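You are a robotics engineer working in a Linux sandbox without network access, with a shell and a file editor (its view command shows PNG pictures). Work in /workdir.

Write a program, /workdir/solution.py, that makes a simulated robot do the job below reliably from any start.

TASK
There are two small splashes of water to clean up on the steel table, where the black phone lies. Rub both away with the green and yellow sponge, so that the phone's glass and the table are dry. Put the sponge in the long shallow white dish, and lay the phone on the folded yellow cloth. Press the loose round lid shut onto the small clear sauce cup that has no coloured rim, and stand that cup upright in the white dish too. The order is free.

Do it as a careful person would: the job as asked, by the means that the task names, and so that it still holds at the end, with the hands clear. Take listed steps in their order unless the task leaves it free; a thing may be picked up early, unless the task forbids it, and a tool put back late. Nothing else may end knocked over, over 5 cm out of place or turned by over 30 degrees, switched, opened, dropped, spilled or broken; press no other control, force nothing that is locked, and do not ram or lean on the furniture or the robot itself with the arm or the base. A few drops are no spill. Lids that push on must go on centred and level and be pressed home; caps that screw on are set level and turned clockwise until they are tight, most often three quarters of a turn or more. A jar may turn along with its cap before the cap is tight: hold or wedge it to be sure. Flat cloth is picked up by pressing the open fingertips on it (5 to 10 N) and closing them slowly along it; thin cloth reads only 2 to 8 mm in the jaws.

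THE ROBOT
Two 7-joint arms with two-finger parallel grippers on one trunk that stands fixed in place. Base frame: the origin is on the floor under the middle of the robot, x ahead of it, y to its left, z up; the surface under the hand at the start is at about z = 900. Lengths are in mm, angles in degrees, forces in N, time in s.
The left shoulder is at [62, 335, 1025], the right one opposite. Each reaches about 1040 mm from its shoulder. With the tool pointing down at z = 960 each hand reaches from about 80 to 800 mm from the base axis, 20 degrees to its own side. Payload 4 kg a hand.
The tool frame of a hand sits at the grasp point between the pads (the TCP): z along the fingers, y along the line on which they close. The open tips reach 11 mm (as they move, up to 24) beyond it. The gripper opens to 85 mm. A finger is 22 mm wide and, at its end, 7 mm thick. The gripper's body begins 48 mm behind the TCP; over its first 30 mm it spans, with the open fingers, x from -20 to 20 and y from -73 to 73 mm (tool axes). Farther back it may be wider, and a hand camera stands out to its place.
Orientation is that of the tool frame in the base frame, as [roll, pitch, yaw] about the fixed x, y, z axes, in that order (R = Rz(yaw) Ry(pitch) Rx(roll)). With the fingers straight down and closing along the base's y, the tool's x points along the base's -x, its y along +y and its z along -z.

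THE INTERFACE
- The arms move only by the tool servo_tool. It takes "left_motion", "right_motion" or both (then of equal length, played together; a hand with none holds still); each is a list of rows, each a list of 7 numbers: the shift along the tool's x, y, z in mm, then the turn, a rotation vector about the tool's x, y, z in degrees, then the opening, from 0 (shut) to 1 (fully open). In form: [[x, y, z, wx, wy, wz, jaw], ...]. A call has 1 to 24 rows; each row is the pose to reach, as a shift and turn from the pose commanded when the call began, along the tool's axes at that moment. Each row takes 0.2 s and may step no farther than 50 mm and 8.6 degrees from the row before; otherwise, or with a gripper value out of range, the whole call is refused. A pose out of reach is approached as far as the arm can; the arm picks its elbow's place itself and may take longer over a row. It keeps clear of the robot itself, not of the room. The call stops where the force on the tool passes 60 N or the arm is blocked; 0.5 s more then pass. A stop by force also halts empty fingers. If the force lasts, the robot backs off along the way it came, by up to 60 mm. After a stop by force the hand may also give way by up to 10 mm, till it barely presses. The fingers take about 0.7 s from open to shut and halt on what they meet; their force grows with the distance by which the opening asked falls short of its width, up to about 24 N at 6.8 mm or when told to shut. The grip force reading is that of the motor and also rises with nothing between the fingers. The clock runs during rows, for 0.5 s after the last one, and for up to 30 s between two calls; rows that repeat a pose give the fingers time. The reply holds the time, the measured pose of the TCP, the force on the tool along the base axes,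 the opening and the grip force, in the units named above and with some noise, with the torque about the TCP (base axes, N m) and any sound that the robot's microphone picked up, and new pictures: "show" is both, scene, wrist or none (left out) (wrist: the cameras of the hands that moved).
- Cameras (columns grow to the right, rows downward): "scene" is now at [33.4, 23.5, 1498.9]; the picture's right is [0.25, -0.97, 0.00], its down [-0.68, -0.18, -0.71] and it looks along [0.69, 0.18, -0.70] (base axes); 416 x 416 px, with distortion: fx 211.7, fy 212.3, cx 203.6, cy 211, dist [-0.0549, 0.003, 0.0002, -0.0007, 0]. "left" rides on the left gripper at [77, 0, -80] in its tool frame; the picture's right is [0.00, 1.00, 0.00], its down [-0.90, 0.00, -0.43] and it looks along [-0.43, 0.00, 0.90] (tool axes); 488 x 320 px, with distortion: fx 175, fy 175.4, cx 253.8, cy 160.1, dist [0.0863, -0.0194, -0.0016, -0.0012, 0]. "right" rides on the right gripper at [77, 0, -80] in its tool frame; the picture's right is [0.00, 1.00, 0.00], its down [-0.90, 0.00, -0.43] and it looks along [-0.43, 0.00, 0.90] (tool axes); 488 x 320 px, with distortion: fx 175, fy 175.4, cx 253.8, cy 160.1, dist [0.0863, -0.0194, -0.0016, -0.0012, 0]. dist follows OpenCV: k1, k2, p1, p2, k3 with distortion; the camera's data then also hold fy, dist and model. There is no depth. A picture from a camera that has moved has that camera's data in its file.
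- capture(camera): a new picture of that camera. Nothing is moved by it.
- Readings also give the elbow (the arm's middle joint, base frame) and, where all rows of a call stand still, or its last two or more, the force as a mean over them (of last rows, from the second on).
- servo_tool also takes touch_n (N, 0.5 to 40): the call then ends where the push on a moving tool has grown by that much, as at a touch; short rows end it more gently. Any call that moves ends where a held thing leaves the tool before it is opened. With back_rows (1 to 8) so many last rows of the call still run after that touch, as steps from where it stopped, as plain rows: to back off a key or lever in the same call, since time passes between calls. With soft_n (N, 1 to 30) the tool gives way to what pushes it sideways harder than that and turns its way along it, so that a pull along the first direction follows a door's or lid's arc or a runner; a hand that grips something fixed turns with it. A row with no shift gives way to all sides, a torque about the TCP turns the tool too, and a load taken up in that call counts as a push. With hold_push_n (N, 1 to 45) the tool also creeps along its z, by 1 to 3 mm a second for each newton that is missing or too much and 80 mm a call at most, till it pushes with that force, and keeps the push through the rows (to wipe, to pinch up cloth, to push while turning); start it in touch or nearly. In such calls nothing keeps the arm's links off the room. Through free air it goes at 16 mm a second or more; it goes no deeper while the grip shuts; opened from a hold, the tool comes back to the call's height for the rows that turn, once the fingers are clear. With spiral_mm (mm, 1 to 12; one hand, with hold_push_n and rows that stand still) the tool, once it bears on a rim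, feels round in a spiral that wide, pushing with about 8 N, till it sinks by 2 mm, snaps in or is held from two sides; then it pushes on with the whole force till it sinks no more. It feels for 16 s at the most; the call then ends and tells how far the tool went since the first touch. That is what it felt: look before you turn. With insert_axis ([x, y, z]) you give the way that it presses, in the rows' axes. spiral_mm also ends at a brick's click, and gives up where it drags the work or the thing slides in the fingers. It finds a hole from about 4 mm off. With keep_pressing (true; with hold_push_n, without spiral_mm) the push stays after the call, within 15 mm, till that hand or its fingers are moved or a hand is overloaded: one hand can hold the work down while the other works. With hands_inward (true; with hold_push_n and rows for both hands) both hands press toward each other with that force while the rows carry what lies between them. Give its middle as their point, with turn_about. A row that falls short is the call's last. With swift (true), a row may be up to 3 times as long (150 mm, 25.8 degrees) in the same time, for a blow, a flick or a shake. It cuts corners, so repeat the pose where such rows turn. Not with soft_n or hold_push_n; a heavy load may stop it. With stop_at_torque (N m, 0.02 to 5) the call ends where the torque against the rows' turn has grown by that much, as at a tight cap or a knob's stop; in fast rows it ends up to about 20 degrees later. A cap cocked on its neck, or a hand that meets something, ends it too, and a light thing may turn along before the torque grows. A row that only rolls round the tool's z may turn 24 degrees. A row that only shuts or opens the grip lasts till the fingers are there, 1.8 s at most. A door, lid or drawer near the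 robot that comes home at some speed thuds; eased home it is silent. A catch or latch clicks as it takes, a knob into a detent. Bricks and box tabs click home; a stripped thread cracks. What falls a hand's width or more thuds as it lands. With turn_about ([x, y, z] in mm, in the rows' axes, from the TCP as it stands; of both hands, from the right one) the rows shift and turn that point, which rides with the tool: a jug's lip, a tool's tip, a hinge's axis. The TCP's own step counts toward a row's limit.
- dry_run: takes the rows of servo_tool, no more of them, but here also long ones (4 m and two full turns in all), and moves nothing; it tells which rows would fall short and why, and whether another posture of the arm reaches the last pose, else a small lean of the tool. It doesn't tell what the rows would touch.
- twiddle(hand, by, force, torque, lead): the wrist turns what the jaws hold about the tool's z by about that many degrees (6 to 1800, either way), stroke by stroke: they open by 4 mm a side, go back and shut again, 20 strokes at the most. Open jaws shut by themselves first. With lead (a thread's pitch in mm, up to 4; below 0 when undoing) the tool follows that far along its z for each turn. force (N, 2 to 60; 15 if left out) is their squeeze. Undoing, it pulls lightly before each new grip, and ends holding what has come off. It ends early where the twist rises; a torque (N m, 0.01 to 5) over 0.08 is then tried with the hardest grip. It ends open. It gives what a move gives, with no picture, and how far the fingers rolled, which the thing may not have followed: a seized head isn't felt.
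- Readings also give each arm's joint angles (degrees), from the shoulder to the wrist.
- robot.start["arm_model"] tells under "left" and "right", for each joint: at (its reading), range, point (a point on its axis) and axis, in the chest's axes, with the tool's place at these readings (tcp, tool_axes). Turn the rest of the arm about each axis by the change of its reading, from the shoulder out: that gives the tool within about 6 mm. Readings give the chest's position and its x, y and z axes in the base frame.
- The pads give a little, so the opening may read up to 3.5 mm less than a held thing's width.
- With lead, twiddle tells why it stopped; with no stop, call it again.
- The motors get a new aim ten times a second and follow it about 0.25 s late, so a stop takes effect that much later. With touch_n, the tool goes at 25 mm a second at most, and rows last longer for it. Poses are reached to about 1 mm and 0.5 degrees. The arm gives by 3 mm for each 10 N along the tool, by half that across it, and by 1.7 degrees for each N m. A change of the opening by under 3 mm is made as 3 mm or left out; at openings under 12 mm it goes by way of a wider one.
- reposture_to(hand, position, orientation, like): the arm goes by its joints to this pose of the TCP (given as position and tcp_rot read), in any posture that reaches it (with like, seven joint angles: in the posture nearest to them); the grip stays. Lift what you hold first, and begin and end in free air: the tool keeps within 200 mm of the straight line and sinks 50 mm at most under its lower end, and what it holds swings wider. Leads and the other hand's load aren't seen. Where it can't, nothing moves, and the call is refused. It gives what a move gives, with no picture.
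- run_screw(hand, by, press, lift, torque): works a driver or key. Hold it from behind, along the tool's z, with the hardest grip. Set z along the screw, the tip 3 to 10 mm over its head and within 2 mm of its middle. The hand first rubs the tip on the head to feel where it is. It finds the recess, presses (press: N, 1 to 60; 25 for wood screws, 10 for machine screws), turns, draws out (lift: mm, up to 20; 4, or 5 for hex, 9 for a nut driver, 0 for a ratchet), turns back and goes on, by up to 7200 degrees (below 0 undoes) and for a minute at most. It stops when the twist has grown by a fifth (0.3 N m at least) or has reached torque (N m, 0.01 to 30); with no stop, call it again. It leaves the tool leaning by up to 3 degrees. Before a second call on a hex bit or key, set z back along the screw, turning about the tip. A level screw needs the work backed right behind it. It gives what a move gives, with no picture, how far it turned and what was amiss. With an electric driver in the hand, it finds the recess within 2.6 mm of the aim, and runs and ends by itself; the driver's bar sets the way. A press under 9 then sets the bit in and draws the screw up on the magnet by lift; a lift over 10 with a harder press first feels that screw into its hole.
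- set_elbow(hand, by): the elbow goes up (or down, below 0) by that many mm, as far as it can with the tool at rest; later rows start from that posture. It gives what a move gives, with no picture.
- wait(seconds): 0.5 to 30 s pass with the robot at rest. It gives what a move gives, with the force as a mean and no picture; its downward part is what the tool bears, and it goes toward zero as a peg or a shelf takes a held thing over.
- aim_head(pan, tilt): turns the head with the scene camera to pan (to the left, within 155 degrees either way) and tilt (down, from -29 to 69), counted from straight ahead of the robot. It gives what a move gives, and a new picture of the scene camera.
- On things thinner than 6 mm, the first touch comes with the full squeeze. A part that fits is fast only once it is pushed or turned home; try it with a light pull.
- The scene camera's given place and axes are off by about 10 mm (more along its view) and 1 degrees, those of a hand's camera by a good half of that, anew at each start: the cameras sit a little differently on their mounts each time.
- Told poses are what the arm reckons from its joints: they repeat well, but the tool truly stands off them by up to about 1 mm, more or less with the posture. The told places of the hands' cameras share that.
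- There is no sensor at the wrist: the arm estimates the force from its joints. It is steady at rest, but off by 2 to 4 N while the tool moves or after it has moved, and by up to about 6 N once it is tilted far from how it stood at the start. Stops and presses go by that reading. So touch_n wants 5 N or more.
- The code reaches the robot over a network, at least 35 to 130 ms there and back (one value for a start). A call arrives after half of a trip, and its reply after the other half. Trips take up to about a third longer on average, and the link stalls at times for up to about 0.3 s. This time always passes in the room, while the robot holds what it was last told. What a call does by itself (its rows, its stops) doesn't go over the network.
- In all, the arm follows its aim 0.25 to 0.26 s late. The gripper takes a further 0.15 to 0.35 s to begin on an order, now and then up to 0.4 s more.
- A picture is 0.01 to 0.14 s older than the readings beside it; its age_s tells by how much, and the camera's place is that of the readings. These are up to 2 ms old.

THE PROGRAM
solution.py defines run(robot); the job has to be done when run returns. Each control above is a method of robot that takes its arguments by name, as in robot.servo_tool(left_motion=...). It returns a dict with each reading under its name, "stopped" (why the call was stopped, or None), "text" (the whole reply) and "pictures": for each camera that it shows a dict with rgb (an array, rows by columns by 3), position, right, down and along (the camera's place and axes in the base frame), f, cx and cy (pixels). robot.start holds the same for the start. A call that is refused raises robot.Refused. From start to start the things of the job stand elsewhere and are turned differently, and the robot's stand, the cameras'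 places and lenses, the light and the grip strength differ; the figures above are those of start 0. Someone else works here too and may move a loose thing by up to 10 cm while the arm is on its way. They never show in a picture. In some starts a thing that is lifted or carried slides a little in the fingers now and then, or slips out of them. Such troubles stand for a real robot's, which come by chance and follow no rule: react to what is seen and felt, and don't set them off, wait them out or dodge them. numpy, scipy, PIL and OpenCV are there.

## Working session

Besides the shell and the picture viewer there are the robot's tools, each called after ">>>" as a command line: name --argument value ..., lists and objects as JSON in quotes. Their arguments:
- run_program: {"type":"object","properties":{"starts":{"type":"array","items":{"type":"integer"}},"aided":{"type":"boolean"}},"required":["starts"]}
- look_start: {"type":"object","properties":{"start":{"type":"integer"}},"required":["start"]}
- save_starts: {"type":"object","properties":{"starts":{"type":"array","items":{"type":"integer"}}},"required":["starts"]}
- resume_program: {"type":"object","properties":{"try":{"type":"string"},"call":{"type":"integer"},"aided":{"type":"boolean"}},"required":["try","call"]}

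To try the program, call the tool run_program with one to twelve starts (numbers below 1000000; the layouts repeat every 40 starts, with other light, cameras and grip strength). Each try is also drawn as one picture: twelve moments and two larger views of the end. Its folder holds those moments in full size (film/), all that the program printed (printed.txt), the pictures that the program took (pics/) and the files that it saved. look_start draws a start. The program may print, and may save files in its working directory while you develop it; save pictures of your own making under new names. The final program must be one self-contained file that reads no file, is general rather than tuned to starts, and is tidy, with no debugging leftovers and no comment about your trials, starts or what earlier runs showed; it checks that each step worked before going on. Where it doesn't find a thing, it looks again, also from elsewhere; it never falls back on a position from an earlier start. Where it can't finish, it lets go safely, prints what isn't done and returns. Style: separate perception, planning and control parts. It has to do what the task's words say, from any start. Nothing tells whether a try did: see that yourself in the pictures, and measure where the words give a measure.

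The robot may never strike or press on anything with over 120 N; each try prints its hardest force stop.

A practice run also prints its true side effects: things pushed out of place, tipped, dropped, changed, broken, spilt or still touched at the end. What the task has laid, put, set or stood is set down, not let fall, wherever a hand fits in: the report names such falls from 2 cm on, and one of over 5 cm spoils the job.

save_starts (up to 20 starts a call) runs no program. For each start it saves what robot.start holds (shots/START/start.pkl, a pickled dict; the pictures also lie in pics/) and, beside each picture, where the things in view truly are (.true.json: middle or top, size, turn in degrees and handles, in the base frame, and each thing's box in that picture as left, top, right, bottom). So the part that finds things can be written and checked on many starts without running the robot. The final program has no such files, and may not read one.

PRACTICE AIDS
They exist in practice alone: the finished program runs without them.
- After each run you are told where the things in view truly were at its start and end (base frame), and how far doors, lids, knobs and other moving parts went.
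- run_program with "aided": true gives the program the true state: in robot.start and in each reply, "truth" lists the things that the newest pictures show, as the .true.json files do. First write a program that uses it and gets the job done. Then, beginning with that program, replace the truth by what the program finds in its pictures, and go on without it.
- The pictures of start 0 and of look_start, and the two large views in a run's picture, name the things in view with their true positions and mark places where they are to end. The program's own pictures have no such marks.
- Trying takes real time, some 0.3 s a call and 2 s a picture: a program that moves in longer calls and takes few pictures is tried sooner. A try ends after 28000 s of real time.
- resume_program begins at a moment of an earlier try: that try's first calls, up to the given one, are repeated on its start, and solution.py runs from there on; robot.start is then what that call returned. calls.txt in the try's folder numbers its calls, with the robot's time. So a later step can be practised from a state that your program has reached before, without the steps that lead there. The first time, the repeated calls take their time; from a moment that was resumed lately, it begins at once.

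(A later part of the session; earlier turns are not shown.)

>>> run_program --starts '[40,67,41,42,43,44,45,46,47,48,49,50]' --aided true

```text
start 40: the program ran to its end; ended at 450 s after 242 calls; force stops 0; side effects: none; picture: runs/027_start40/film.png
truly, at the start (base frame, mm): sponge middle [489.0, 93.0, 916.0]; ladle rest top [548.0, 311.0, 904.0], turned 27.0 degrees; sauce cup middle [674.0, -34.0, 920.0], turned 93.0 degrees; ladle rest middle [548.0, 311.0, 912.0], turned 27.0 degrees; mobile phone middle [781.0, -188.0, 904.0], turned 19.0 degrees; folded cleaning cloth middle [780.0, 155.0, 910.0], turned -90.0 degrees; lid side flap middle [640.0, -332.0, 933.0], turned to 15.7 degrees (shut 104.0, open 0.0); box lid middle [616.0, -444.0, 916.0], turned to 7.8 degrees (shut 98.0, open 0.0)
truly, at the end (base frame, mm): sponge middle [570.0, 257.0, 920.0]; ladle rest top [548.0, 311.0, 904.0], turned 27.0 degrees; sauce cup middle [522.0, 362.0, 924.0], turned 150.0 degrees; ladle rest middle [548.0, 311.0, 912.0], turned 27.0 degrees; mobile phone middle [777.0, 155.0, 925.0], turned 79.0 degrees; folded cleaning cloth middle [780.0, 155.0, 910.0], turned -90.0 degrees; lid side flap middle [515.0, -526.0, 965.0], turned to 99.4 degrees (shut 104.0, open 0.0); box lid middle [529.0, -618.0, 961.0], turned to 98.4 degrees (shut 98.0, open 0.0); sauce cup lid middle [522.0, 362.0, 942.0], turned -17.0 degrees; fried-chicken box middle [558.0, -606.0, 959.0], turned -67.0 degrees; box lid middle [616.0, -444.0, 916.0], turned to 7.8 degrees (shut 98.0, open 0.0); lid side flap middle [600.0, -559.0, 908.0], turned to 1.3 degrees (shut 104.0, open 0.0); box lid middle [639.0, -491.0, 916.0], turned to 9.8 degrees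 (shut 98.0, open 0.0); fried-chicken box middle [699.0, -465.0, 987.0], turned 80.0 degrees; lid side flap middle [640.0, -332.0, 933.0], turned to 15.7 degrees (shut 104.0, open 0.0); fried-chicken box middle [704.0, -550.0, 982.0], turned 54.0 degrees
truly, parts that move: lid side flap turns from 104 (shut) to 0 (open) degrees: 15.7 at the start, 1.3 to 15.7 on the way, 1.3 at the end; box lid turns from 98 (shut) to 0 (open) degrees: 7.8 at the start, 7.8 to 7.8 on the way, 7.8 at the end; box lid turns from 98 (shut) to 0 (open) degrees: 98.4 at the start, 98.4 to 98.4 on the way, 98.4 at the end; box lid turns from 98 (shut) to 0 (open) degrees: 7.8 at the start, 7.8 to 7.8 on the way, 7.8 at the end; lid side flap turns from 104 (shut) to 0 (open) degrees: 15.7 at the start, 15.7 to 15.7 on the way, 15.7 at the end; box lid turns from 98 (shut) to 0 (open) degrees: 9.8 at the start, 9.8 to 9.8 on the way, 9.8 at the end; lid side flap turns from 104 (shut) to 0 (open) degrees: 1.3 at the start, 1.3 to 1.3 on the way, 1.3 at the end; corner tab turns from 89 (shut) to 0 (open) degrees: 0 at the start, 0 to 0 on the way, 0 at the end
Trouble: the fingers closed to 37.5 mm on the sponge.

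start 67: the program ran to its end; ended at 366 s after 205 calls; force stops 0; side effects: none; picture: runs/027_start67/film.png
truly, at the start (base frame, mm): sponge middle [600.0, 46.0, 916.0]; ladle rest top [501.0, 358.0, 904.0], turned -172.0 degrees; sauce cup middle [724.0, -43.0, 920.0], turned 17.0 degrees; ladle rest middle [501.0, 358.0, 912.0], turned -172.0 degrees; mobile phone middle [801.0, -206.0, 904.0], turned -179.0 degrees; folded cleaning cloth middle [788.0, 146.0, 910.0], turned -176.0 degrees; lid side flap middle [640.0, -332.0, 933.0], turned to 15.7 degrees (shut 104.0, open 0.0); box lid middle [615.0, -444.0, 916.0], turned to 7.8 degrees (shut 98.0, open 0.0); fried-chicken box middle [699.0, -465.0, 987.0], turned 80.0 degrees; box lid middle [638.0, -492.0, 916.0], turned to 9.8 degrees (shut 98.0, open 0.0)
truly, at the end (base frame, mm): sponge middle [511.0, 301.0, 920.0]; ladle rest top [501.0, 358.0, 904.0], turned -172.0 degrees; sauce cup middle [494.0, 415.0, 924.0], turned 56.0 degrees; ladle rest middle [501.0, 358.0, 912.0], turned -172.0 degrees; mobile phone middle [783.0, 142.0, 925.0], turned -100.0 degrees; folded cleaning cloth middle [788.0, 146.0, 910.0], turned -176.0 degrees; lid side flap middle [515.0, -527.0, 965.0], turned to 99.4 degrees (shut 104.0, open 0.0); sauce cup lid middle [494.0, 415.0, 942.0], turned -36.0 degrees; box lid middle [529.0, -618.0, 961.0], turned to 98.4 degrees (shut 98.0, open 0.0); fried-chicken box middle [558.0, -606.0, 959.0], turned -67.0 degrees; box lid middle [615.0, -444.0, 916.0], turned to 7.8 degrees (shut 98.0, open 0.0); lid side flap middle [600.0, -559.0, 908.0], turned to 1.3 degrees (shut 104.0, open 0.0); box lid middle [638.0, -492.0, 916.0], turned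 to 9.8 degrees (shut 98.0, open 0.0); fried-chicken box middle [699.0, -465.0, 987.0], turned 80.0 degrees; lid side flap middle [640.0, -332.0, 933.0], turned to 15.7 degrees (shut 104.0, open 0.0); fried-chicken box middle [704.0, -550.0, 982.0], turned 54.0 degrees
truly, parts that move: lid side flap turns from 104 (shut) to 0 (open) degrees: 15.7 at the start, 15.7 to 15.7 on the way, 15.7 at the end; box lid turns from 98 (shut) to 0 (open) degrees: 7.8 at the start, 7.8 to 7.8 on the way, 7.8 at the end; box lid turns from 98 (shut) to 0 (open) degrees: 9.8 at the start, 9.8 to 9.8 on the way, 9.8 at the end; box lid turns from 98 (shut) to 0 (open) degrees: 98.4 at the start, 98.4 to 98.4 on the way, 98.4 at the end; lid side flap turns from 104 (shut) to 0 (open) degrees: 15.7 at the start, 15.7 to 15.7 on the way, 15.7 at the end; lid side flap turns from 104 (shut) to 0 (open) degrees: 1.3 at the start, 1.3 to 1.3 on the way, 1.3 at the end; corner tab turns from 88 (shut) to 0 (open) degrees: 0 at the start, 0 to 0 on the way, 0 at the end; lid side flap turns from 101 (shut) to 0 (open) degrees: -0 at the start, -0 to -0 on the way, -0 at the end

start 41: the program ran to its end; ended at 1178 s after 558 calls; force stops 0; side effects: none; picture: runs/027_start41/film.png
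truly, at the start (base frame, mm): sponge middle [378.0, -36.0, 916.0]; ladle rest top [433.0, 408.0, 904.0], turned -92.0 degrees; sauce cup middle [469.0, 79.0, 920.0], turned -149.0 degrees; ladle rest middle [433.0, 408.0, 912.0], turned -92.0 degrees; mobile phone middle [700.0, -194.0, 904.0], turned -64.0 degrees; folded cleaning cloth middle [680.0, 155.0, 910.0], turned -90.0 degrees; lid side flap middle [540.0, -332.0, 933.0], turned to 15.7 degrees (shut 104.0, open 0.0); sauce cup lid middle [730.0, -20.0, 905.0], turned -90.0 degrees
truly, at the end (base frame, mm): sponge middle [499.0, 405.0, 920.0]; ladle rest top [433.0, 408.0, 904.0], turned -92.0 degrees; sauce cup middle [404.0, 406.0, 924.0], turned -75.0 degrees; ladle rest middle [433.0, 408.0, 912.0], turned -92.0 degrees; mobile phone middle [684.0, 156.0, 925.0], turned -45.0 degrees; folded cleaning cloth middle [680.0, 155.0, 910.0], turned -90.0 degrees; sauce cup lid middle [404.0, 406.0, 942.0], turned -16.0 degrees; box lid middle [429.0, -618.0, 961.0], turned to 98.4 degrees (shut 98.0, open 0.0); fried-chicken box middle [458.0, -606.0, 959.0], turned -67.0 degrees; box lid middle [515.0, -444.0, 916.0], turned to 7.8 degrees (shut 98.0, open 0.0); fried-chicken box middle [599.0, -465.0, 987.0], turned 80.0 degrees; lid side flap middle [500.0, -559.0, 908.0], turned to 1.3 degrees (shut 104.0, open 0.0); lid side flap middle [475.0, -589.0, 903.0], turned to 3.6 degrees (shut 104.0, open 0.0); box lid middle [538.0, -492.0, 916.0], turned to 9.8 degrees (shut 98.0, open 0.0); fried-chicken box middle [604.0, -550.0, 982.0], turned 54.0 degrees; lid side flap middle [540.0, -332.0, 933.0], turned to 15.7 degrees (shut 104.0, open 0.0)
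truly, parts that move: lid side flap turns from 104 (shut) to 0 (open) degrees: 15.7 at the start, 1.3 to 15.7 on the way, 15.7 at the end; corner tab turns from 89 (shut) to 0 (open) degrees: 0 at the start, 0 to 0 on the way, 0 at the end; corner tab turns from 88 (shut) to 0 (open) degrees: 0 at the start, 0 to 0 on the way, 0 at the end; box lid turns from 98 (shut) to 0 (open) degrees: 7.8 at the start, 7.8 to 7.8 on the way, 7.8 at the end; lid side flap turns from 104 (shut) to 0 (open) degrees: 15.7 at the start, 15.7 to 15.7 on the way, 15.7 at the end; box lid turns from 98 (shut) to 0 (open) degrees: 9.8 at the start, 9.8 to 9.8 on the way, 9.8 at the end; lid side flap turns from 104 (shut) to 0 (open) degrees: 1.3 at the start, 1.3 to 1.3 on the way, 1.3 at the end; box lid turns from 98 (shut) to 0 (open) degrees: 1.5 at the start, 1.5 to 1.5 on the way, 1.5 at the end
Trouble: the dish is not where it was.
Trouble: the cup was not found.
Trouble: the cup was not found.
Trouble: no hand gets a hold on the lid.
Trouble: the right arm did not arrive (stopped in row 6 (right hand): the held thing left the tool; the commanded pose is now the measured one).
Trouble: the lid is not where it was.
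Trouble: the cup was not found.

start 42: the program ran to its end; ended at 348 s after 198 calls; force stops 0; side effects: none; picture: runs/027_start42/film.png
truly, at the start (base frame, mm): sponge middle [569.0, 0.0, 916.0]; ladle rest top [550.0, 200.0, 904.0], turned 0.0 degrees; sauce cup middle [703.0, -61.0, 920.0], turned -64.0 degrees; ladle rest middle [550.0, 200.0, 912.0], turned 0.0 degrees; mobile phone middle [800.0, -194.0, 904.0], turned -64.0 degrees; folded cleaning cloth middle [749.0, 156.0, 910.0], turned 1.0 degrees; lid side flap middle [640.0, -332.0, 933.0], turned to 15.7 degrees (shut 104.0, open 0.0); box lid middle [615.0, -444.0, 916.0], turned to 7.8 degrees (shut 98.0, open 0.0); fried-chicken box middle [699.0, -465.0, 987.0], turned 80.0 degrees; box lid middle [638.0, -492.0, 916.0], turned to 9.8 degrees (shut 98.0, open 0.0)
truly, at the end (base frame, mm): sponge middle [547.0, 142.0, 920.0]; ladle rest top [550.0, 200.0, 904.0], turned 0.0 degrees; sauce cup middle [551.0, 268.0, 924.0], turned -20.0 degrees; ladle rest middle [550.0, 200.0, 912.0], turned 0.0 degrees; mobile phone middle [748.0, 154.0, 925.0], turned -59.0 degrees; folded cleaning cloth middle [749.0, 156.0, 910.0], turned 1.0 degrees; lid side flap middle [515.0, -527.0, 965.0], turned to 99.4 degrees (shut 104.0, open 0.0); box lid middle [529.0, -618.0, 961.0], turned to 98.4 degrees (shut 98.0, open 0.0); fried-chicken box middle [558.0, -606.0, 959.0], turned -67.0 degrees; sauce cup lid middle [551.0, 268.0, 942.0], turned -30.0 degrees; box lid middle [615.0, -444.0, 916.0], turned to 7.8 degrees (shut 98.0, open 0.0); lid side flap middle [600.0, -559.0, 908.0], turned to 1.3 degrees (shut 104.0, open 0.0); box lid middle [638.0, -492.0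, 916.0], turned to 9.8 degrees (shut 98.0, open 0.0); fried-chicken box middle [699.0, -465.0, 987.0], turned 80.0 degrees; lid side flap middle [640.0, -332.0, 933.0], turned to 15.7 degrees (shut 104.0, open 0.0); fried-chicken box middle [704.0, -550.0, 982.0], turned 54.0 degrees
truly, parts that move: lid side flap turns from 104 (shut) to 0 (open) degrees: 15.7 at the start, 15.7 to 15.7 on the way, 15.7 at the end; box lid turns from 98 (shut) to 0 (open) degrees: 7.8 at the start, 7.8 to 7.8 on the way, 7.8 at the end; box lid turns from 98 (shut) to 0 (open) degrees: 9.8 at the start, 9.8 to 9.8 on the way, 9.8 at the end; box lid turns from 98 (shut) to 0 (open) degrees: 98.4 at the start, 98.4 to 98.4 on the way, 98.4 at the end; lid side flap turns from 104 (shut) to 0 (open) degrees: 15.7 at the start, 15.7 to 15.7 on the way, 15.7 at the end; lid side flap turns from 104 (shut) to 0 (open) degrees: 1.3 at the start, 1.3 to 1.3 on the way, 1.3 at the end; lid side flap turns from 104 (shut) to 0 (open) degrees: 3.6 at the start, 3.6 to 3.6 on the way, 3.6 at the end; corner tab turns from 89 (shut) to 0 (open) degrees: 0 at the start, 0 to 0 on the way, 0 at the end

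start 43: the program ran to its end; ended at 331 s after 195 calls; force stops 0; side effects: none; picture: runs/027_start43/film.png
truly, at the start (base frame, mm): sponge middle [457.0, -74.0, 916.0]; ladle rest top [521.0, 157.0, 904.0], turned -10.0 degrees; sauce cup middle [611.0, -239.0, 920.0], turned 93.0 degrees; ladle rest middle [521.0, 157.0, 912.0], turned -10.0 degrees; mobile phone middle [750.0, -244.0, 904.0], turned -64.0 degrees; folded cleaning cloth middle [730.0, 105.0, 910.0], turned -90.0 degrees; lid side flap middle [590.0, -382.0, 933.0], turned to 15.7 degrees (shut 104.0, open 0.0); box lid middle [565.0, -494.0, 916.0], turned to 7.8 degrees (shut 98.0, open 0.0); fried-chicken box middle [649.0, -515.0, 987.0], turned 80.0 degrees; box lid middle [588.0, -542.0, 916.0], turned to 9.8 degrees (shut 98.0, open 0.0)
truly, at the end (base frame, mm): sponge middle [507.0, 101.0, 920.0]; ladle rest top [521.0, 157.0, 904.0], turned -10.0 degrees; sauce cup middle [535.0, 227.0, 924.0], turned 157.0 degrees; ladle rest middle [521.0, 157.0, 912.0], turned -10.0 degrees; mobile phone middle [727.0, 106.0, 925.0], turned -59.0 degrees; folded cleaning cloth middle [730.0, 105.0, 910.0], turned -90.0 degrees; box lid middle [479.0, -668.0, 961.0], turned to 98.4 degrees (shut 98.0, open 0.0); fried-chicken box middle [508.0, -656.0, 959.0], turned -67.0 degrees; box lid middle [565.0, -494.0, 916.0], turned to 7.8 degrees (shut 98.0, open 0.0); lid side flap middle [590.0, -382.0, 933.0], turned to 15.7 degrees (shut 104.0, open 0.0); lid side flap middle [550.0, -609.0, 908.0], turned to 1.3 degrees (shut 104.0, open 0.0); box lid middle [588.0, -542.0, 916.0], turned to 9.8 degrees (shut 98.0, open 0.0); fried-chicken box middle [649.0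, -515.0, 987.0], turned 80.0 degrees; fried-chicken box middle [654.0, -600.0, 982.0], turned 54.0 degrees; sauce cup lid middle [535.0, 227.0, 942.0], turned -54.0 degrees; corner tab middle [668.0, 519.0, 901.0], turned to 0.0 degrees (shut 88.0, open 0.0)
truly, parts that move: lid side flap turns from 104 (shut) to 0 (open) degrees: 15.7 at the start, 15.7 to 15.7 on the way, 15.7 at the end; box lid turns from 98 (shut) to 0 (open) degrees: 7.8 at the start, 7.8 to 7.8 on the way, 7.8 at the end; box lid turns from 98 (shut) to 0 (open) degrees: 9.8 at the start, 9.8 to 9.8 on the way, 9.8 at the end; corner tab turns from 88 (shut) to 0 (open) degrees: 0 at the start, 0 to 0 on the way, 0 at the end; corner tab turns from 89 (shut) to 0 (open) degrees: 0 at the start, 0 to 0 on the way, 0 at the end; box lid turns from 98 (shut) to 0 (open) degrees: 98.4 at the start, 98.4 to 98.4 on the way, 98.4 at the end; lid side flap turns from 104 (shut) to 0 (open) degrees: 15.7 at the start, 15.7 to 15.7 on the way, 15.7 at the end; lid side flap turns from 104 (shut) to 0 (open) degrees: 1.3 at the start, 1.3 to 1.3 on the way, 1.3 at the end

start 44: the program ran to its end; ended at 343 s after 195 calls; force stops 0; side effects: none; picture: runs/027_start44/film.png
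truly, at the start (base frame, mm): sponge middle [494.0, -27.0, 916.0]; ladle rest top [532.0, 210.0, 904.0], turned 20.0 degrees; sauce cup middle [717.0, -119.0, 920.0], turned 160.0 degrees; ladle rest middle [532.0, 210.0, 912.0], turned 20.0 degrees; mobile phone middle [800.0, -244.0, 904.0], turned -64.0 degrees; folded cleaning cloth middle [780.0, 105.0, 910.0], turned -90.0 degrees
truly, at the end (base frame, mm): sponge middle [547.0, 155.0, 920.0]; ladle rest top [532.0, 210.0, 904.0], turned 20.0 degrees; sauce cup middle [512.0, 265.0, 924.0], turned -165.0 degrees; ladle rest middle [532.0, 210.0, 912.0], turned 20.0 degrees; mobile phone middle [785.0, 105.0, 925.0], turned -60.0 degrees; folded cleaning cloth middle [780.0, 105.0, 910.0], turned -90.0 degrees; lid side flap middle [515.0, -577.0, 965.0], turned to 99.4 degrees (shut 104.0, open 0.0); box lid middle [529.0, -668.0, 961.0], turned to 98.4 degrees (shut 98.0, open 0.0); fried-chicken box middle [558.0, -656.0, 959.0], turned -67.0 degrees; sauce cup lid middle [512.0, 265.0, 942.0], turned -51.0 degrees; box lid middle [615.0, -494.0, 916.0], turned to 7.8 degrees (shut 98.0, open 0.0); lid side flap middle [600.0, -609.0, 908.0], turned to 1.3 degrees (shut 104.0, open 0.0); lid side flap middle [640.0, -382.0, 933.0], turned to 15.7 degrees (shut 104.0, open 0.0); box lid middle [638.0, -542.0, 916.0], turned to 9.8 degrees (shut 98.0, open 0.0); fried-chicken box middle [699.0, -515.0, 987.0], turned 80.0 degrees; fried-chicken box middle [704.0, -600.0, 982.0], turned 54.0 degrees
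truly, parts that move: box lid turns from 98 (shut) to 0 (open) degrees: 98.4 at the start, 98.4 to 98.4 on the way, 98.4 at the end; box lid turns from 98 (shut) to 0 (open) degrees: 7.8 at the start, 7.8 to 7.8 on the way, 7.8 at the end; lid side flap turns from 104 (shut) to 0 (open) degrees: 15.7 at the start, 15.7 to 15.7 on the way, 15.7 at the end; box lid turns from 98 (shut) to 0 (open) degrees: 9.8 at the start, 9.8 to 9.8 on the way, 9.8 at the end; lid side flap turns from 104 (shut) to 0 (open) degrees: 1.3 at the start, 1.3 to 1.3 on the way, 1.3 at the end; corner tab turns from 89 (shut) to 0 (open) degrees: 0 at the start, 0 to 0 on the way, 0 at the end; corner tab turns from 88 (shut) to 0 (open) degrees: 0 at the start, 0 to 0 on the way, 0 at the end; box lid turns from 97 (shut) to 0 (open) degrees: -8 at the start, -8 to -8 on the way, -8 at the end

start 45: the program ran to its end; ended at 354 s after 202 calls; force stops 0; side effects: none; picture: runs/027_start45/film.png
truly, at the start (base frame, mm): sponge middle [435.0, -34.0, 916.0]; ladle rest top [523.0, 186.0, 904.0], turned -176.0 degrees; sauce cup middle [671.0, 6.0, 920.0], turned -1.0 degrees; ladle rest middle [523.0, 186.0, 912.0], turned -176.0 degrees; mobile phone middle [750.0, -194.0, 904.0], turned -64.0 degrees; folded cleaning cloth middle [730.0, 155.0, 910.0], turned -90.0 degrees; lid side flap middle [590.0, -332.0, 933.0], turned to 15.7 degrees (shut 104.0, open 0.0)
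truly, at the end (base frame, mm): sponge middle [522.0, 127.0, 920.0]; ladle rest top [523.0, 186.0, 904.0], turned -176.0 degrees; sauce cup middle [519.0, 243.0, 924.0], turned 17.0 degrees; ladle rest middle [523.0, 186.0, 912.0], turned -176.0 degrees; mobile phone middle [729.0, 155.0, 925.0], turned -60.0 degrees; folded cleaning cloth middle [730.0, 155.0, 910.0], turned -90.0 degrees; box lid middle [479.0, -618.0, 961.0], turned to 98.4 degrees (shut 98.0, open 0.0); fried-chicken box middle [508.0, -606.0, 959.0], turned -67.0 degrees; box lid middle [566.0, -444.0, 916.0], turned to 7.8 degrees (shut 98.0, open 0.0); lid side flap middle [550.0, -559.0, 908.0], turned to 1.3 degrees (shut 104.0, open 0.0); box lid middle [589.0, -491.0, 916.0], turned to 9.8 degrees (shut 98.0, open 0.0); fried-chicken box middle [649.0, -465.0, 987.0], turned 80.0 degrees; fried-chicken box middle [654.0, -550.0, 982.0], turned 54.0 degrees; sauce cup lid middle [519.0, 243.0, 942.0], turned -55.0 degrees; lid side flap middle [590.0, -332.0, 933.0], turned to 15.7 degrees (shut 104.0, open 0.0)
truly, parts that move: lid side flap turns from 104 (shut) to 0 (open) degrees: 15.7 at the start, 15.7 to 15.7 on the way, 15.7 at the end; box lid turns from 98 (shut) to 0 (open) degrees: 98.4 at the start, 98.4 to 98.4 on the way, 98.4 at the end; box lid turns from 98 (shut) to 0 (open) degrees: 7.8 at the start, 7.8 to 7.8 on the way, 7.8 at the end; lid side flap turns from 104 (shut) to 0 (open) degrees: 15.7 at the start, 15.7 to 15.7 on the way, 15.7 at the end; box lid turns from 98 (shut) to 0 (open) degrees: 9.8 at the start, 9.8 to 9.8 on the way, 9.8 at the end; lid side flap turns from 104 (shut) to 0 (open) degrees: 1.3 at the start, 1.3 to 1.3 on the way, 1.3 at the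 end; corner tab turns from 89 (shut) to 0 (open) degrees: 0 at the start, 0 to 0 on the way, 0 at the end; lid side flap turns from 101 (shut) to 0 (open) degrees: -0 at the start, -0 to -0 on the way, -0 at the end

start 46: the program ran to its end; ended at 357 s after 195 calls; force stops 0; side effects: none; picture: runs/027_start46/film.png
truly, at the start (base frame, mm): sponge middle [581.0, -14.0, 916.0]; ladle rest top [547.0, 382.0, 904.0], turned -79.0 degrees; sauce cup middle [698.0, -61.0, 920.0], turned 75.0 degrees; ladle rest middle [547.0, 382.0, 912.0], turned -79.0 degrees; mobile phone middle [800.0, -194.0, 904.0], turned -64.0 degrees; folded cleaning cloth middle [780.0, 155.0, 910.0], turned -90.0 degrees; lid side flap middle [640.0, -332.0, 933.0], turned to 15.7 degrees (shut 104.0, open 0.0)
truly, at the end (base frame, mm): sponge middle [583.0, 389.0, 920.0]; ladle rest top [547.0, 382.0, 904.0], turned -79.0 degrees; sauce cup middle [480.0, 368.0, 924.0], turned 87.0 degrees; ladle rest middle [547.0, 382.0, 912.0], turned -79.0 degrees; mobile phone middle [785.0, 153.0, 925.0], turned -49.0 degrees; folded cleaning cloth middle [780.0, 155.0, 910.0], turned -90.0 degrees; lid side flap middle [515.0, -527.0, 965.0], turned to 99.4 degrees (shut 104.0, open 0.0); sauce cup lid middle [480.0, 368.0, 942.0], turned -63.0 degrees; box lid middle [529.0, -618.0, 961.0], turned to 98.4 degrees (shut 98.0, open 0.0); fried-chicken box middle [558.0, -606.0, 959.0], turned -67.0 degrees; box lid middle [615.0, -444.0, 916.0], turned to 7.8 degrees (shut 98.0, open 0.0); lid side flap middle [600.0, -559.0, 908.0], turned to 1.3 degrees (shut 104.0, open 0.0); box lid middle [638.0, -492.0, 916.0], turned to 9.8 degrees (shut 98.0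, open 0.0); fried-chicken box middle [699.0, -465.0, 987.0], turned 80.0 degrees; lid side flap middle [640.0, -332.0, 933.0], turned to 15.7 degrees (shut 104.0, open 0.0); fried-chicken box middle [704.0, -550.0, 982.0], turned 54.0 degrees
truly, parts that move: lid side flap turns from 104 (shut) to 0 (open) degrees: 15.7 at the start, 1.3 to 15.7 on the way, 15.7 at the end; box lid turns from 98 (shut) to 0 (open) degrees: 98.4 at the start, 98.4 to 98.4 on the way, 98.4 at the end; box lid turns from 98 (shut) to 0 (open) degrees: 7.8 at the start, 7.8 to 7.8 on the way, 7.8 at the end; lid side flap turns from 104 (shut) to 0 (open) degrees: 15.7 at the start, 15.7 to 15.7 on the way, 15.7 at the end; lid side flap turns from 104 (shut) to 0 (open) degrees: 1.3 at the start, 1.3 to 1.3 on the way, 1.3 at the end; box lid turns from 98 (shut) to 0 (open) degrees: 9.8 at the start, 9.8 to 9.8 on the way, 9.8 at the end; corner tab turns from 89 (shut) to 0 (open) degrees: 0 at the start, 0 to 0 on the way, 0 at the end; corner tab turns from 88 (shut) to 0 (open) degrees: 0 at the start, 0 to 0 on the way, 0 at the end

start 47: the program ran to its end; ended at 345 s after 197 calls; force stops 0; side effects: none; picture: runs/027_start47/film.png
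truly, at the start (base frame, mm): sponge middle [457.0, -35.0, 916.0]; ladle rest top [488.0, 246.0, 904.0], turned 154.0 degrees; sauce cup middle [627.0, -41.0, 920.0], turned 100.0 degrees; ladle rest middle [488.0, 246.0, 912.0], turned 154.0 degrees; mobile phone middle [750.0, -194.0, 904.0], turned -64.0 degrees; folded cleaning cloth middle [730.0, 155.0, 910.0], turned -90.0 degrees; lid side flap middle [590.0, -332.0, 933.0], turned to 15.7 degrees (shut 104.0, open 0.0); box lid middle [565.0, -444.0, 916.0], turned to 7.8 degrees (shut 98.0, open 0.0); fried-chicken box middle [649.0, -465.0, 987.0], turned 80.0 degrees; box lid middle [588.0, -492.0, 916.0], turned to 9.8 degrees (shut 98.0, open 0.0); sauce cup lid middle [780.0, -20.0, 905.0], turned -90.0 degrees
truly, at the end (base frame, mm): sponge middle [466.0, 200.0, 920.0]; ladle rest top [488.0, 246.0, 904.0], turned 154.0 degrees; sauce cup middle [514.0, 299.0, 924.0], turned 119.0 degrees; ladle rest middle [488.0, 246.0, 912.0], turned 154.0 degrees; mobile phone middle [736.0, 150.0, 925.0], turned -50.0 degrees; folded cleaning cloth middle [730.0, 155.0, 910.0], turned -90.0 degrees; box lid middle [479.0, -618.0, 961.0], turned to 98.4 degrees (shut 98.0, open 0.0); fried-chicken box middle [508.0, -606.0, 959.0], turned -67.0 degrees; sauce cup lid middle [514.0, 299.0, 942.0], turned -71.0 degrees; box lid middle [565.0, -444.0, 916.0], turned to 7.8 degrees (shut 98.0, open 0.0); lid side flap middle [550.0, -559.0, 908.0], turned to 1.3 degrees (shut 104.0, open 0.0); box lid middle [588.0, -492.0, 916.0], turned to 9.8 degrees (shut 98.0, open 0.0); fried-chicken box middle [649.0, -465.0, 987.0], turned 80.0 degrees; fried-chicken box middle [654.0, -550.0, 982.0], turned 54.0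 degrees; lid side flap middle [590.0, -332.0, 933.0], turned to 15.7 degrees (shut 104.0, open 0.0)
truly, parts that move: lid side flap turns from 104 (shut) to 0 (open) degrees: 15.7 at the start, 1.3 to 15.7 on the way, 15.7 at the end; box lid turns from 98 (shut) to 0 (open) degrees: 7.8 at the start, 7.8 to 7.8 on the way, 7.8 at the end; box lid turns from 98 (shut) to 0 (open) degrees: 9.8 at the start, 9.8 to 9.8 on the way, 9.8 at the end; box lid turns from 98 (shut) to 0 (open) degrees: 98.4 at the start, 98.4 to 98.4 on the way, 98.4 at the end; lid side flap turns from 104 (shut) to 0 (open) degrees: 15.7 at the start, 15.7 to 15.7 on the way, 15.7 at the end; lid side flap turns from 104 (shut) to 0 (open) degrees: 1.3 at the start, 1.3 to 1.3 on the way, 1.3 at the end; lid side flap turns from 104 (shut) to 0 (open) degrees: 3.6 at the start, 3.6 to 3.6 on the way, 3.6 at the end; box lid turns from 98 (shut) to 0 (open) degrees: 1.5 at the start, 1.5 to 1.5 on the way, 1.5 at the end

start 48: the program ran to its end; ended at 345 s after 193 calls; force stops 0; side effects: none; picture: runs/027_start48/film.png
truly, at the start (base frame, mm): sponge middle [444.0, -82.0, 916.0]; ladle rest top [489.0, 326.0, 904.0], turned -147.0 degrees; sauce cup middle [592.0, -110.0, 920.0], turned 88.0 degrees; ladle rest middle [489.0, 326.0, 912.0], turned -147.0 degrees; mobile phone middle [750.0, -244.0, 904.0], turned -64.0 degrees; folded cleaning cloth middle [730.0, 105.0, 910.0], turned -90.0 degrees; lid side flap middle [590.0, -382.0, 933.0], turned to 15.7 degrees (shut 104.0, open 0.0); box lid middle [565.0, -494.0, 916.0], turned to 7.8 degrees (shut 98.0, open 0.0); sauce cup lid middle [780.0, -70.0, 905.0], turned -90.0 degrees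; fried-chicken box middle [649.0, -515.0, 987.0], turned 80.0 degrees
truly, at the end (base frame, mm): sponge middle [519.0, 275.0, 920.0]; ladle rest top [489.0, 326.0, 904.0], turned -147.0 degrees; sauce cup middle [459.0, 374.0, 924.0], turned 136.0 degrees; ladle rest middle [489.0, 326.0, 912.0], turned -147.0 degrees; mobile phone middle [730.0, 103.0, 925.0], turned -59.0 degrees; folded cleaning cloth middle [730.0, 105.0, 910.0], turned -90.0 degrees; sauce cup lid middle [459.0, 374.0, 942.0], turned -26.0 degrees; box lid middle [479.0, -668.0, 961.0], turned to 98.4 degrees (shut 98.0, open 0.0); fried-chicken box middle [508.0, -656.0, 959.0], turned -67.0 degrees; box lid middle [565.0, -494.0, 916.0], turned to 7.8 degrees (shut 98.0, open 0.0); lid side flap middle [590.0, -382.0, 933.0], turned to 15.7 degrees (shut 104.0, open 0.0); lid side flap middle [550.0, -609.0, 908.0], turned to 1.3 degrees (shut 104.0, open 0.0); box lid middle [588.0, -542.0, 916.0], turned to 9.8 degrees (shut 98.0, open 0.0); fried-chicken box middle [649.0, -515.0, 987.0], turned 80.0 degrees; fried-chicken box middle [654.0, -600.0, 982.0], turned 54.0 degrees; corner tab middle [668.0, 519.0, 901.0], turned to 0.0 degrees (shut 88.0, open 0.0)
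truly, parts that move: lid side flap turns from 104 (shut) to 0 (open) degrees: 15.7 at the start, 15.7 to 15.7 on the way, 15.7 at the end; box lid turns from 98 (shut) to 0 (open) degrees: 7.8 at the start, 1.5 to 7.8 on the way, 1.5 at the end; corner tab turns from 88 (shut) to 0 (open) degrees: 0 at the start, 0 to 0 on the way, 0 at the end; corner tab turns from 89 (shut) to 0 (open) degrees: 0 at the start, 0 to 0 on the way, 0 at the end; lid side flap turns from 104 (shut) to 0 (open) degrees: 15.7 at the start, 15.7 to 15.7 on the way, 15.7 at the end; box lid turns from 98 (shut) to 0 (open) degrees: 7.8 at the start, 7.8 to 7.8 on the way, 7.8 at the end; box lid turns from 98 (shut) to 0 (open) degrees: 9.8 at the start, 9.8 to 9.8 on the way, 9.8 at the end; lid side flap turns from 104 (shut) to 0 (open) degrees: 1.3 at the start, 1.3 to 1.3 on the way, 1.3 at the end

start 49: the program ran to its end; ended at 445 s after 249 calls; force stops 0; side effects: none; picture: runs/027_start49/film.png
truly, at the start (base frame, mm): sponge middle [447.0, -34.0, 916.0]; ladle rest top [469.0, 235.0, 904.0], turned 12.0 degrees; sauce cup middle [669.0, -47.0, 920.0], turned -149.0 degrees; ladle rest middle [469.0, 235.0, 912.0], turned 12.0 degrees; mobile phone middle [732.0, -201.0, 904.0], turned 179.0 degrees; folded cleaning cloth middle [751.0, 155.0, 910.0], turned 87.0 degrees; lid side flap middle [590.0, -332.0, 933.0], turned to 15.7 degrees (shut 104.0, open 0.0)
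truly, at the end (base frame, mm): sponge middle [477.0, 176.0, 920.0]; ladle rest top [469.0, 235.0, 904.0], turned 12.0 degrees; sauce cup middle [458.0, 292.0, 924.0], turned -122.0 degrees; ladle rest middle [469.0, 235.0, 912.0], turned 12.0 degrees; mobile phone middle [748.0, 156.0, 925.0], turned 127.0 degrees; folded cleaning cloth middle [751.0, 155.0, 910.0], turned 87.0 degrees; box lid middle [469.0, -624.0, 961.0], turned to 98.6 degrees (shut 98.0, open 0.0); fried-chicken box middle [497.0, -610.0, 959.0], turned -64.0 degrees; sauce cup lid middle [458.0, 292.0, 942.0], turned -63.0 degrees; box lid middle [553.0, -460.0, 916.0], turned to 7.8 degrees (shut 98.0, open 0.0); lid side flap middle [531.0, -574.0, 906.0], turned to 2.0 degrees (shut 104.0, open 0.0); box lid middle [574.0, -509.0, 914.0], turned to 9.7 degrees (shut 98.0, open 0.0); fried-chicken box middle [637.0, -487.0, 984.0], turned 76.0 degrees; fried-chicken box middle [637.0, -572.0, 978.0], turned 50.0 degrees; lid side flap middle [585.0, -350.0, 934.0], turned to 15.7 degrees (shut 104.0, open 0.0)
truly, parts that move: lid side flap turns from 104 (shut) to 0 (open) degrees: 15.7 at the start, 1.3 to 15.7 on the way, 15.7 at the end; box lid turns from 98 (shut) to 0 (open) degrees: 98.4 at the start, 98.4 to 98.4 on the way, 98.4 at the end; box lid turns from 98 (shut) to 0 (open) degrees: 7.8 at the start, 7.8 to 7.8 on the way, 7.8 at the end; lid side flap turns from 104 (shut) to 0 (open) degrees: 15.7 at the start, 15.7 to 15.7 on the way, 15.7 at the end; box lid turns from 98 (shut) to 0 (open) degrees: 9.8 at the start, 9.8 to 9.8 on the way, 9.8 at the end; lid side flap turns from 104 (shut) to 0 (open) degrees: 1.3 at the start, 1.3 to 1.3 on the way, 1.3 at the end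; corner tab turns from 89 (shut) to 0 (open) degrees: 0 at the start, 0 to 0 on the way, 0 at the end; box lid turns from 97 (shut) to 0 (open) degrees: -8 at the start, -8 to -8 on the way, -8 at the end
Trouble: the right arm did not arrive (stopped in row 4 (right hand): the held thing left the tool; the commanded pose is now the measured one).

start 50: the program ran to its end; ended at 354 s after 197 calls; force stops 0; side effects: none; picture: runs/027_start50/film.png
truly, at the start (base frame, mm): sponge middle [594.0, -25.0, 916.0]; ladle rest top [559.0, 283.0, 904.0], turned -178.0 degrees; sauce cup middle [718.0, -32.0, 920.0], turned -10.0 degrees; ladle rest middle [559.0, 283.0, 912.0], turned -178.0 degrees; mobile phone middle [800.0, -194.0, 904.0], turned -64.0 degrees; folded cleaning cloth middle [780.0, 155.0, 910.0], turned -90.0 degrees; lid side flap middle [640.0, -332.0, 933.0], turned to 15.7 degrees (shut 104.0, open 0.0); box lid middle [615.0, -444.0, 916.0], turned to 7.8 degrees (shut 98.0, open 0.0); fried-chicken box middle [699.0, -465.0, 987.0], turned 80.0 degrees
truly, at the end (base frame, mm): sponge middle [560.0, 221.0, 920.0]; ladle rest top [559.0, 283.0, 904.0], turned -178.0 degrees; sauce cup middle [558.0, 341.0, 924.0], turned 21.0 degrees; ladle rest middle [559.0, 283.0, 912.0], turned -178.0 degrees; mobile phone middle [777.0, 153.0, 925.0], turned -60.0 degrees; folded cleaning cloth middle [780.0, 155.0, 910.0], turned -90.0 degrees; lid side flap middle [515.0, -527.0, 965.0], turned to 99.4 degrees (shut 104.0, open 0.0); box lid middle [529.0, -618.0, 961.0], turned to 98.4 degrees (shut 98.0, open 0.0); fried-chicken box middle [558.0, -606.0, 959.0], turned -67.0 degrees; sauce cup lid middle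 [558.0, 341.0, 942.0], turned -43.0 degrees; box lid middle [615.0, -444.0, 916.0], turned to 7.8 degrees (shut 98.0, open 0.0); lid side flap middle [600.0, -559.0, 908.0], turned to 1.3 degrees (shut 104.0, open 0.0); box lid middle [638.0, -492.0, 916.0], turned to 9.8 degrees (shut 98.0, open 0.0); fried-chicken box middle [699.0, -465.0, 987.0], turned 80.0 degrees; lid side flap middle [640.0, -332.0, 933.0], turned to 15.7 degrees (shut 104.0, open 0.0); fried-chicken box middle [704.0, -550.0, 982.0], turned 54.0 degrees
truly, parts that move: lid side flap turns from 104 (shut) to 0 (open) degrees: 15.7 at the start, 15.7 to 15.7 on the way, 15.7 at the end; box lid turns from 98 (shut) to 0 (open) degrees: 7.8 at the start, 1.5 to 7.8 on the way, 7.8 at the end; box lid turns from 98 (shut) to 0 (open) degrees: 98.4 at the start, 98.4 to 98.4 on the way, 98.4 at the end; box lid turns from 98 (shut) to 0 (open) degrees: 7.8 at the start, 7.8 to 7.8 on the way, 7.8 at the end; lid side flap turns from 104 (shut) to 0 (open) degrees: 15.7 at the start, 15.7 to 15.7 on the way, 15.7 at the end; box lid turns from 98 (shut) to 0 (open) degrees: 9.8 at the start, 9.8 to 9.8 on the way, 9.8 at the end; lid side flap turns from 104 (shut) to 0 (open) degrees: 1.3 at the start, 1.3 to 1.3 on the way, 1.3 at the end; lid side flap turns from 104 (shut) to 0 (open) degrees: 3.6 at the start, 3.6 to 3.6 on the way, 3.6 at the end
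```

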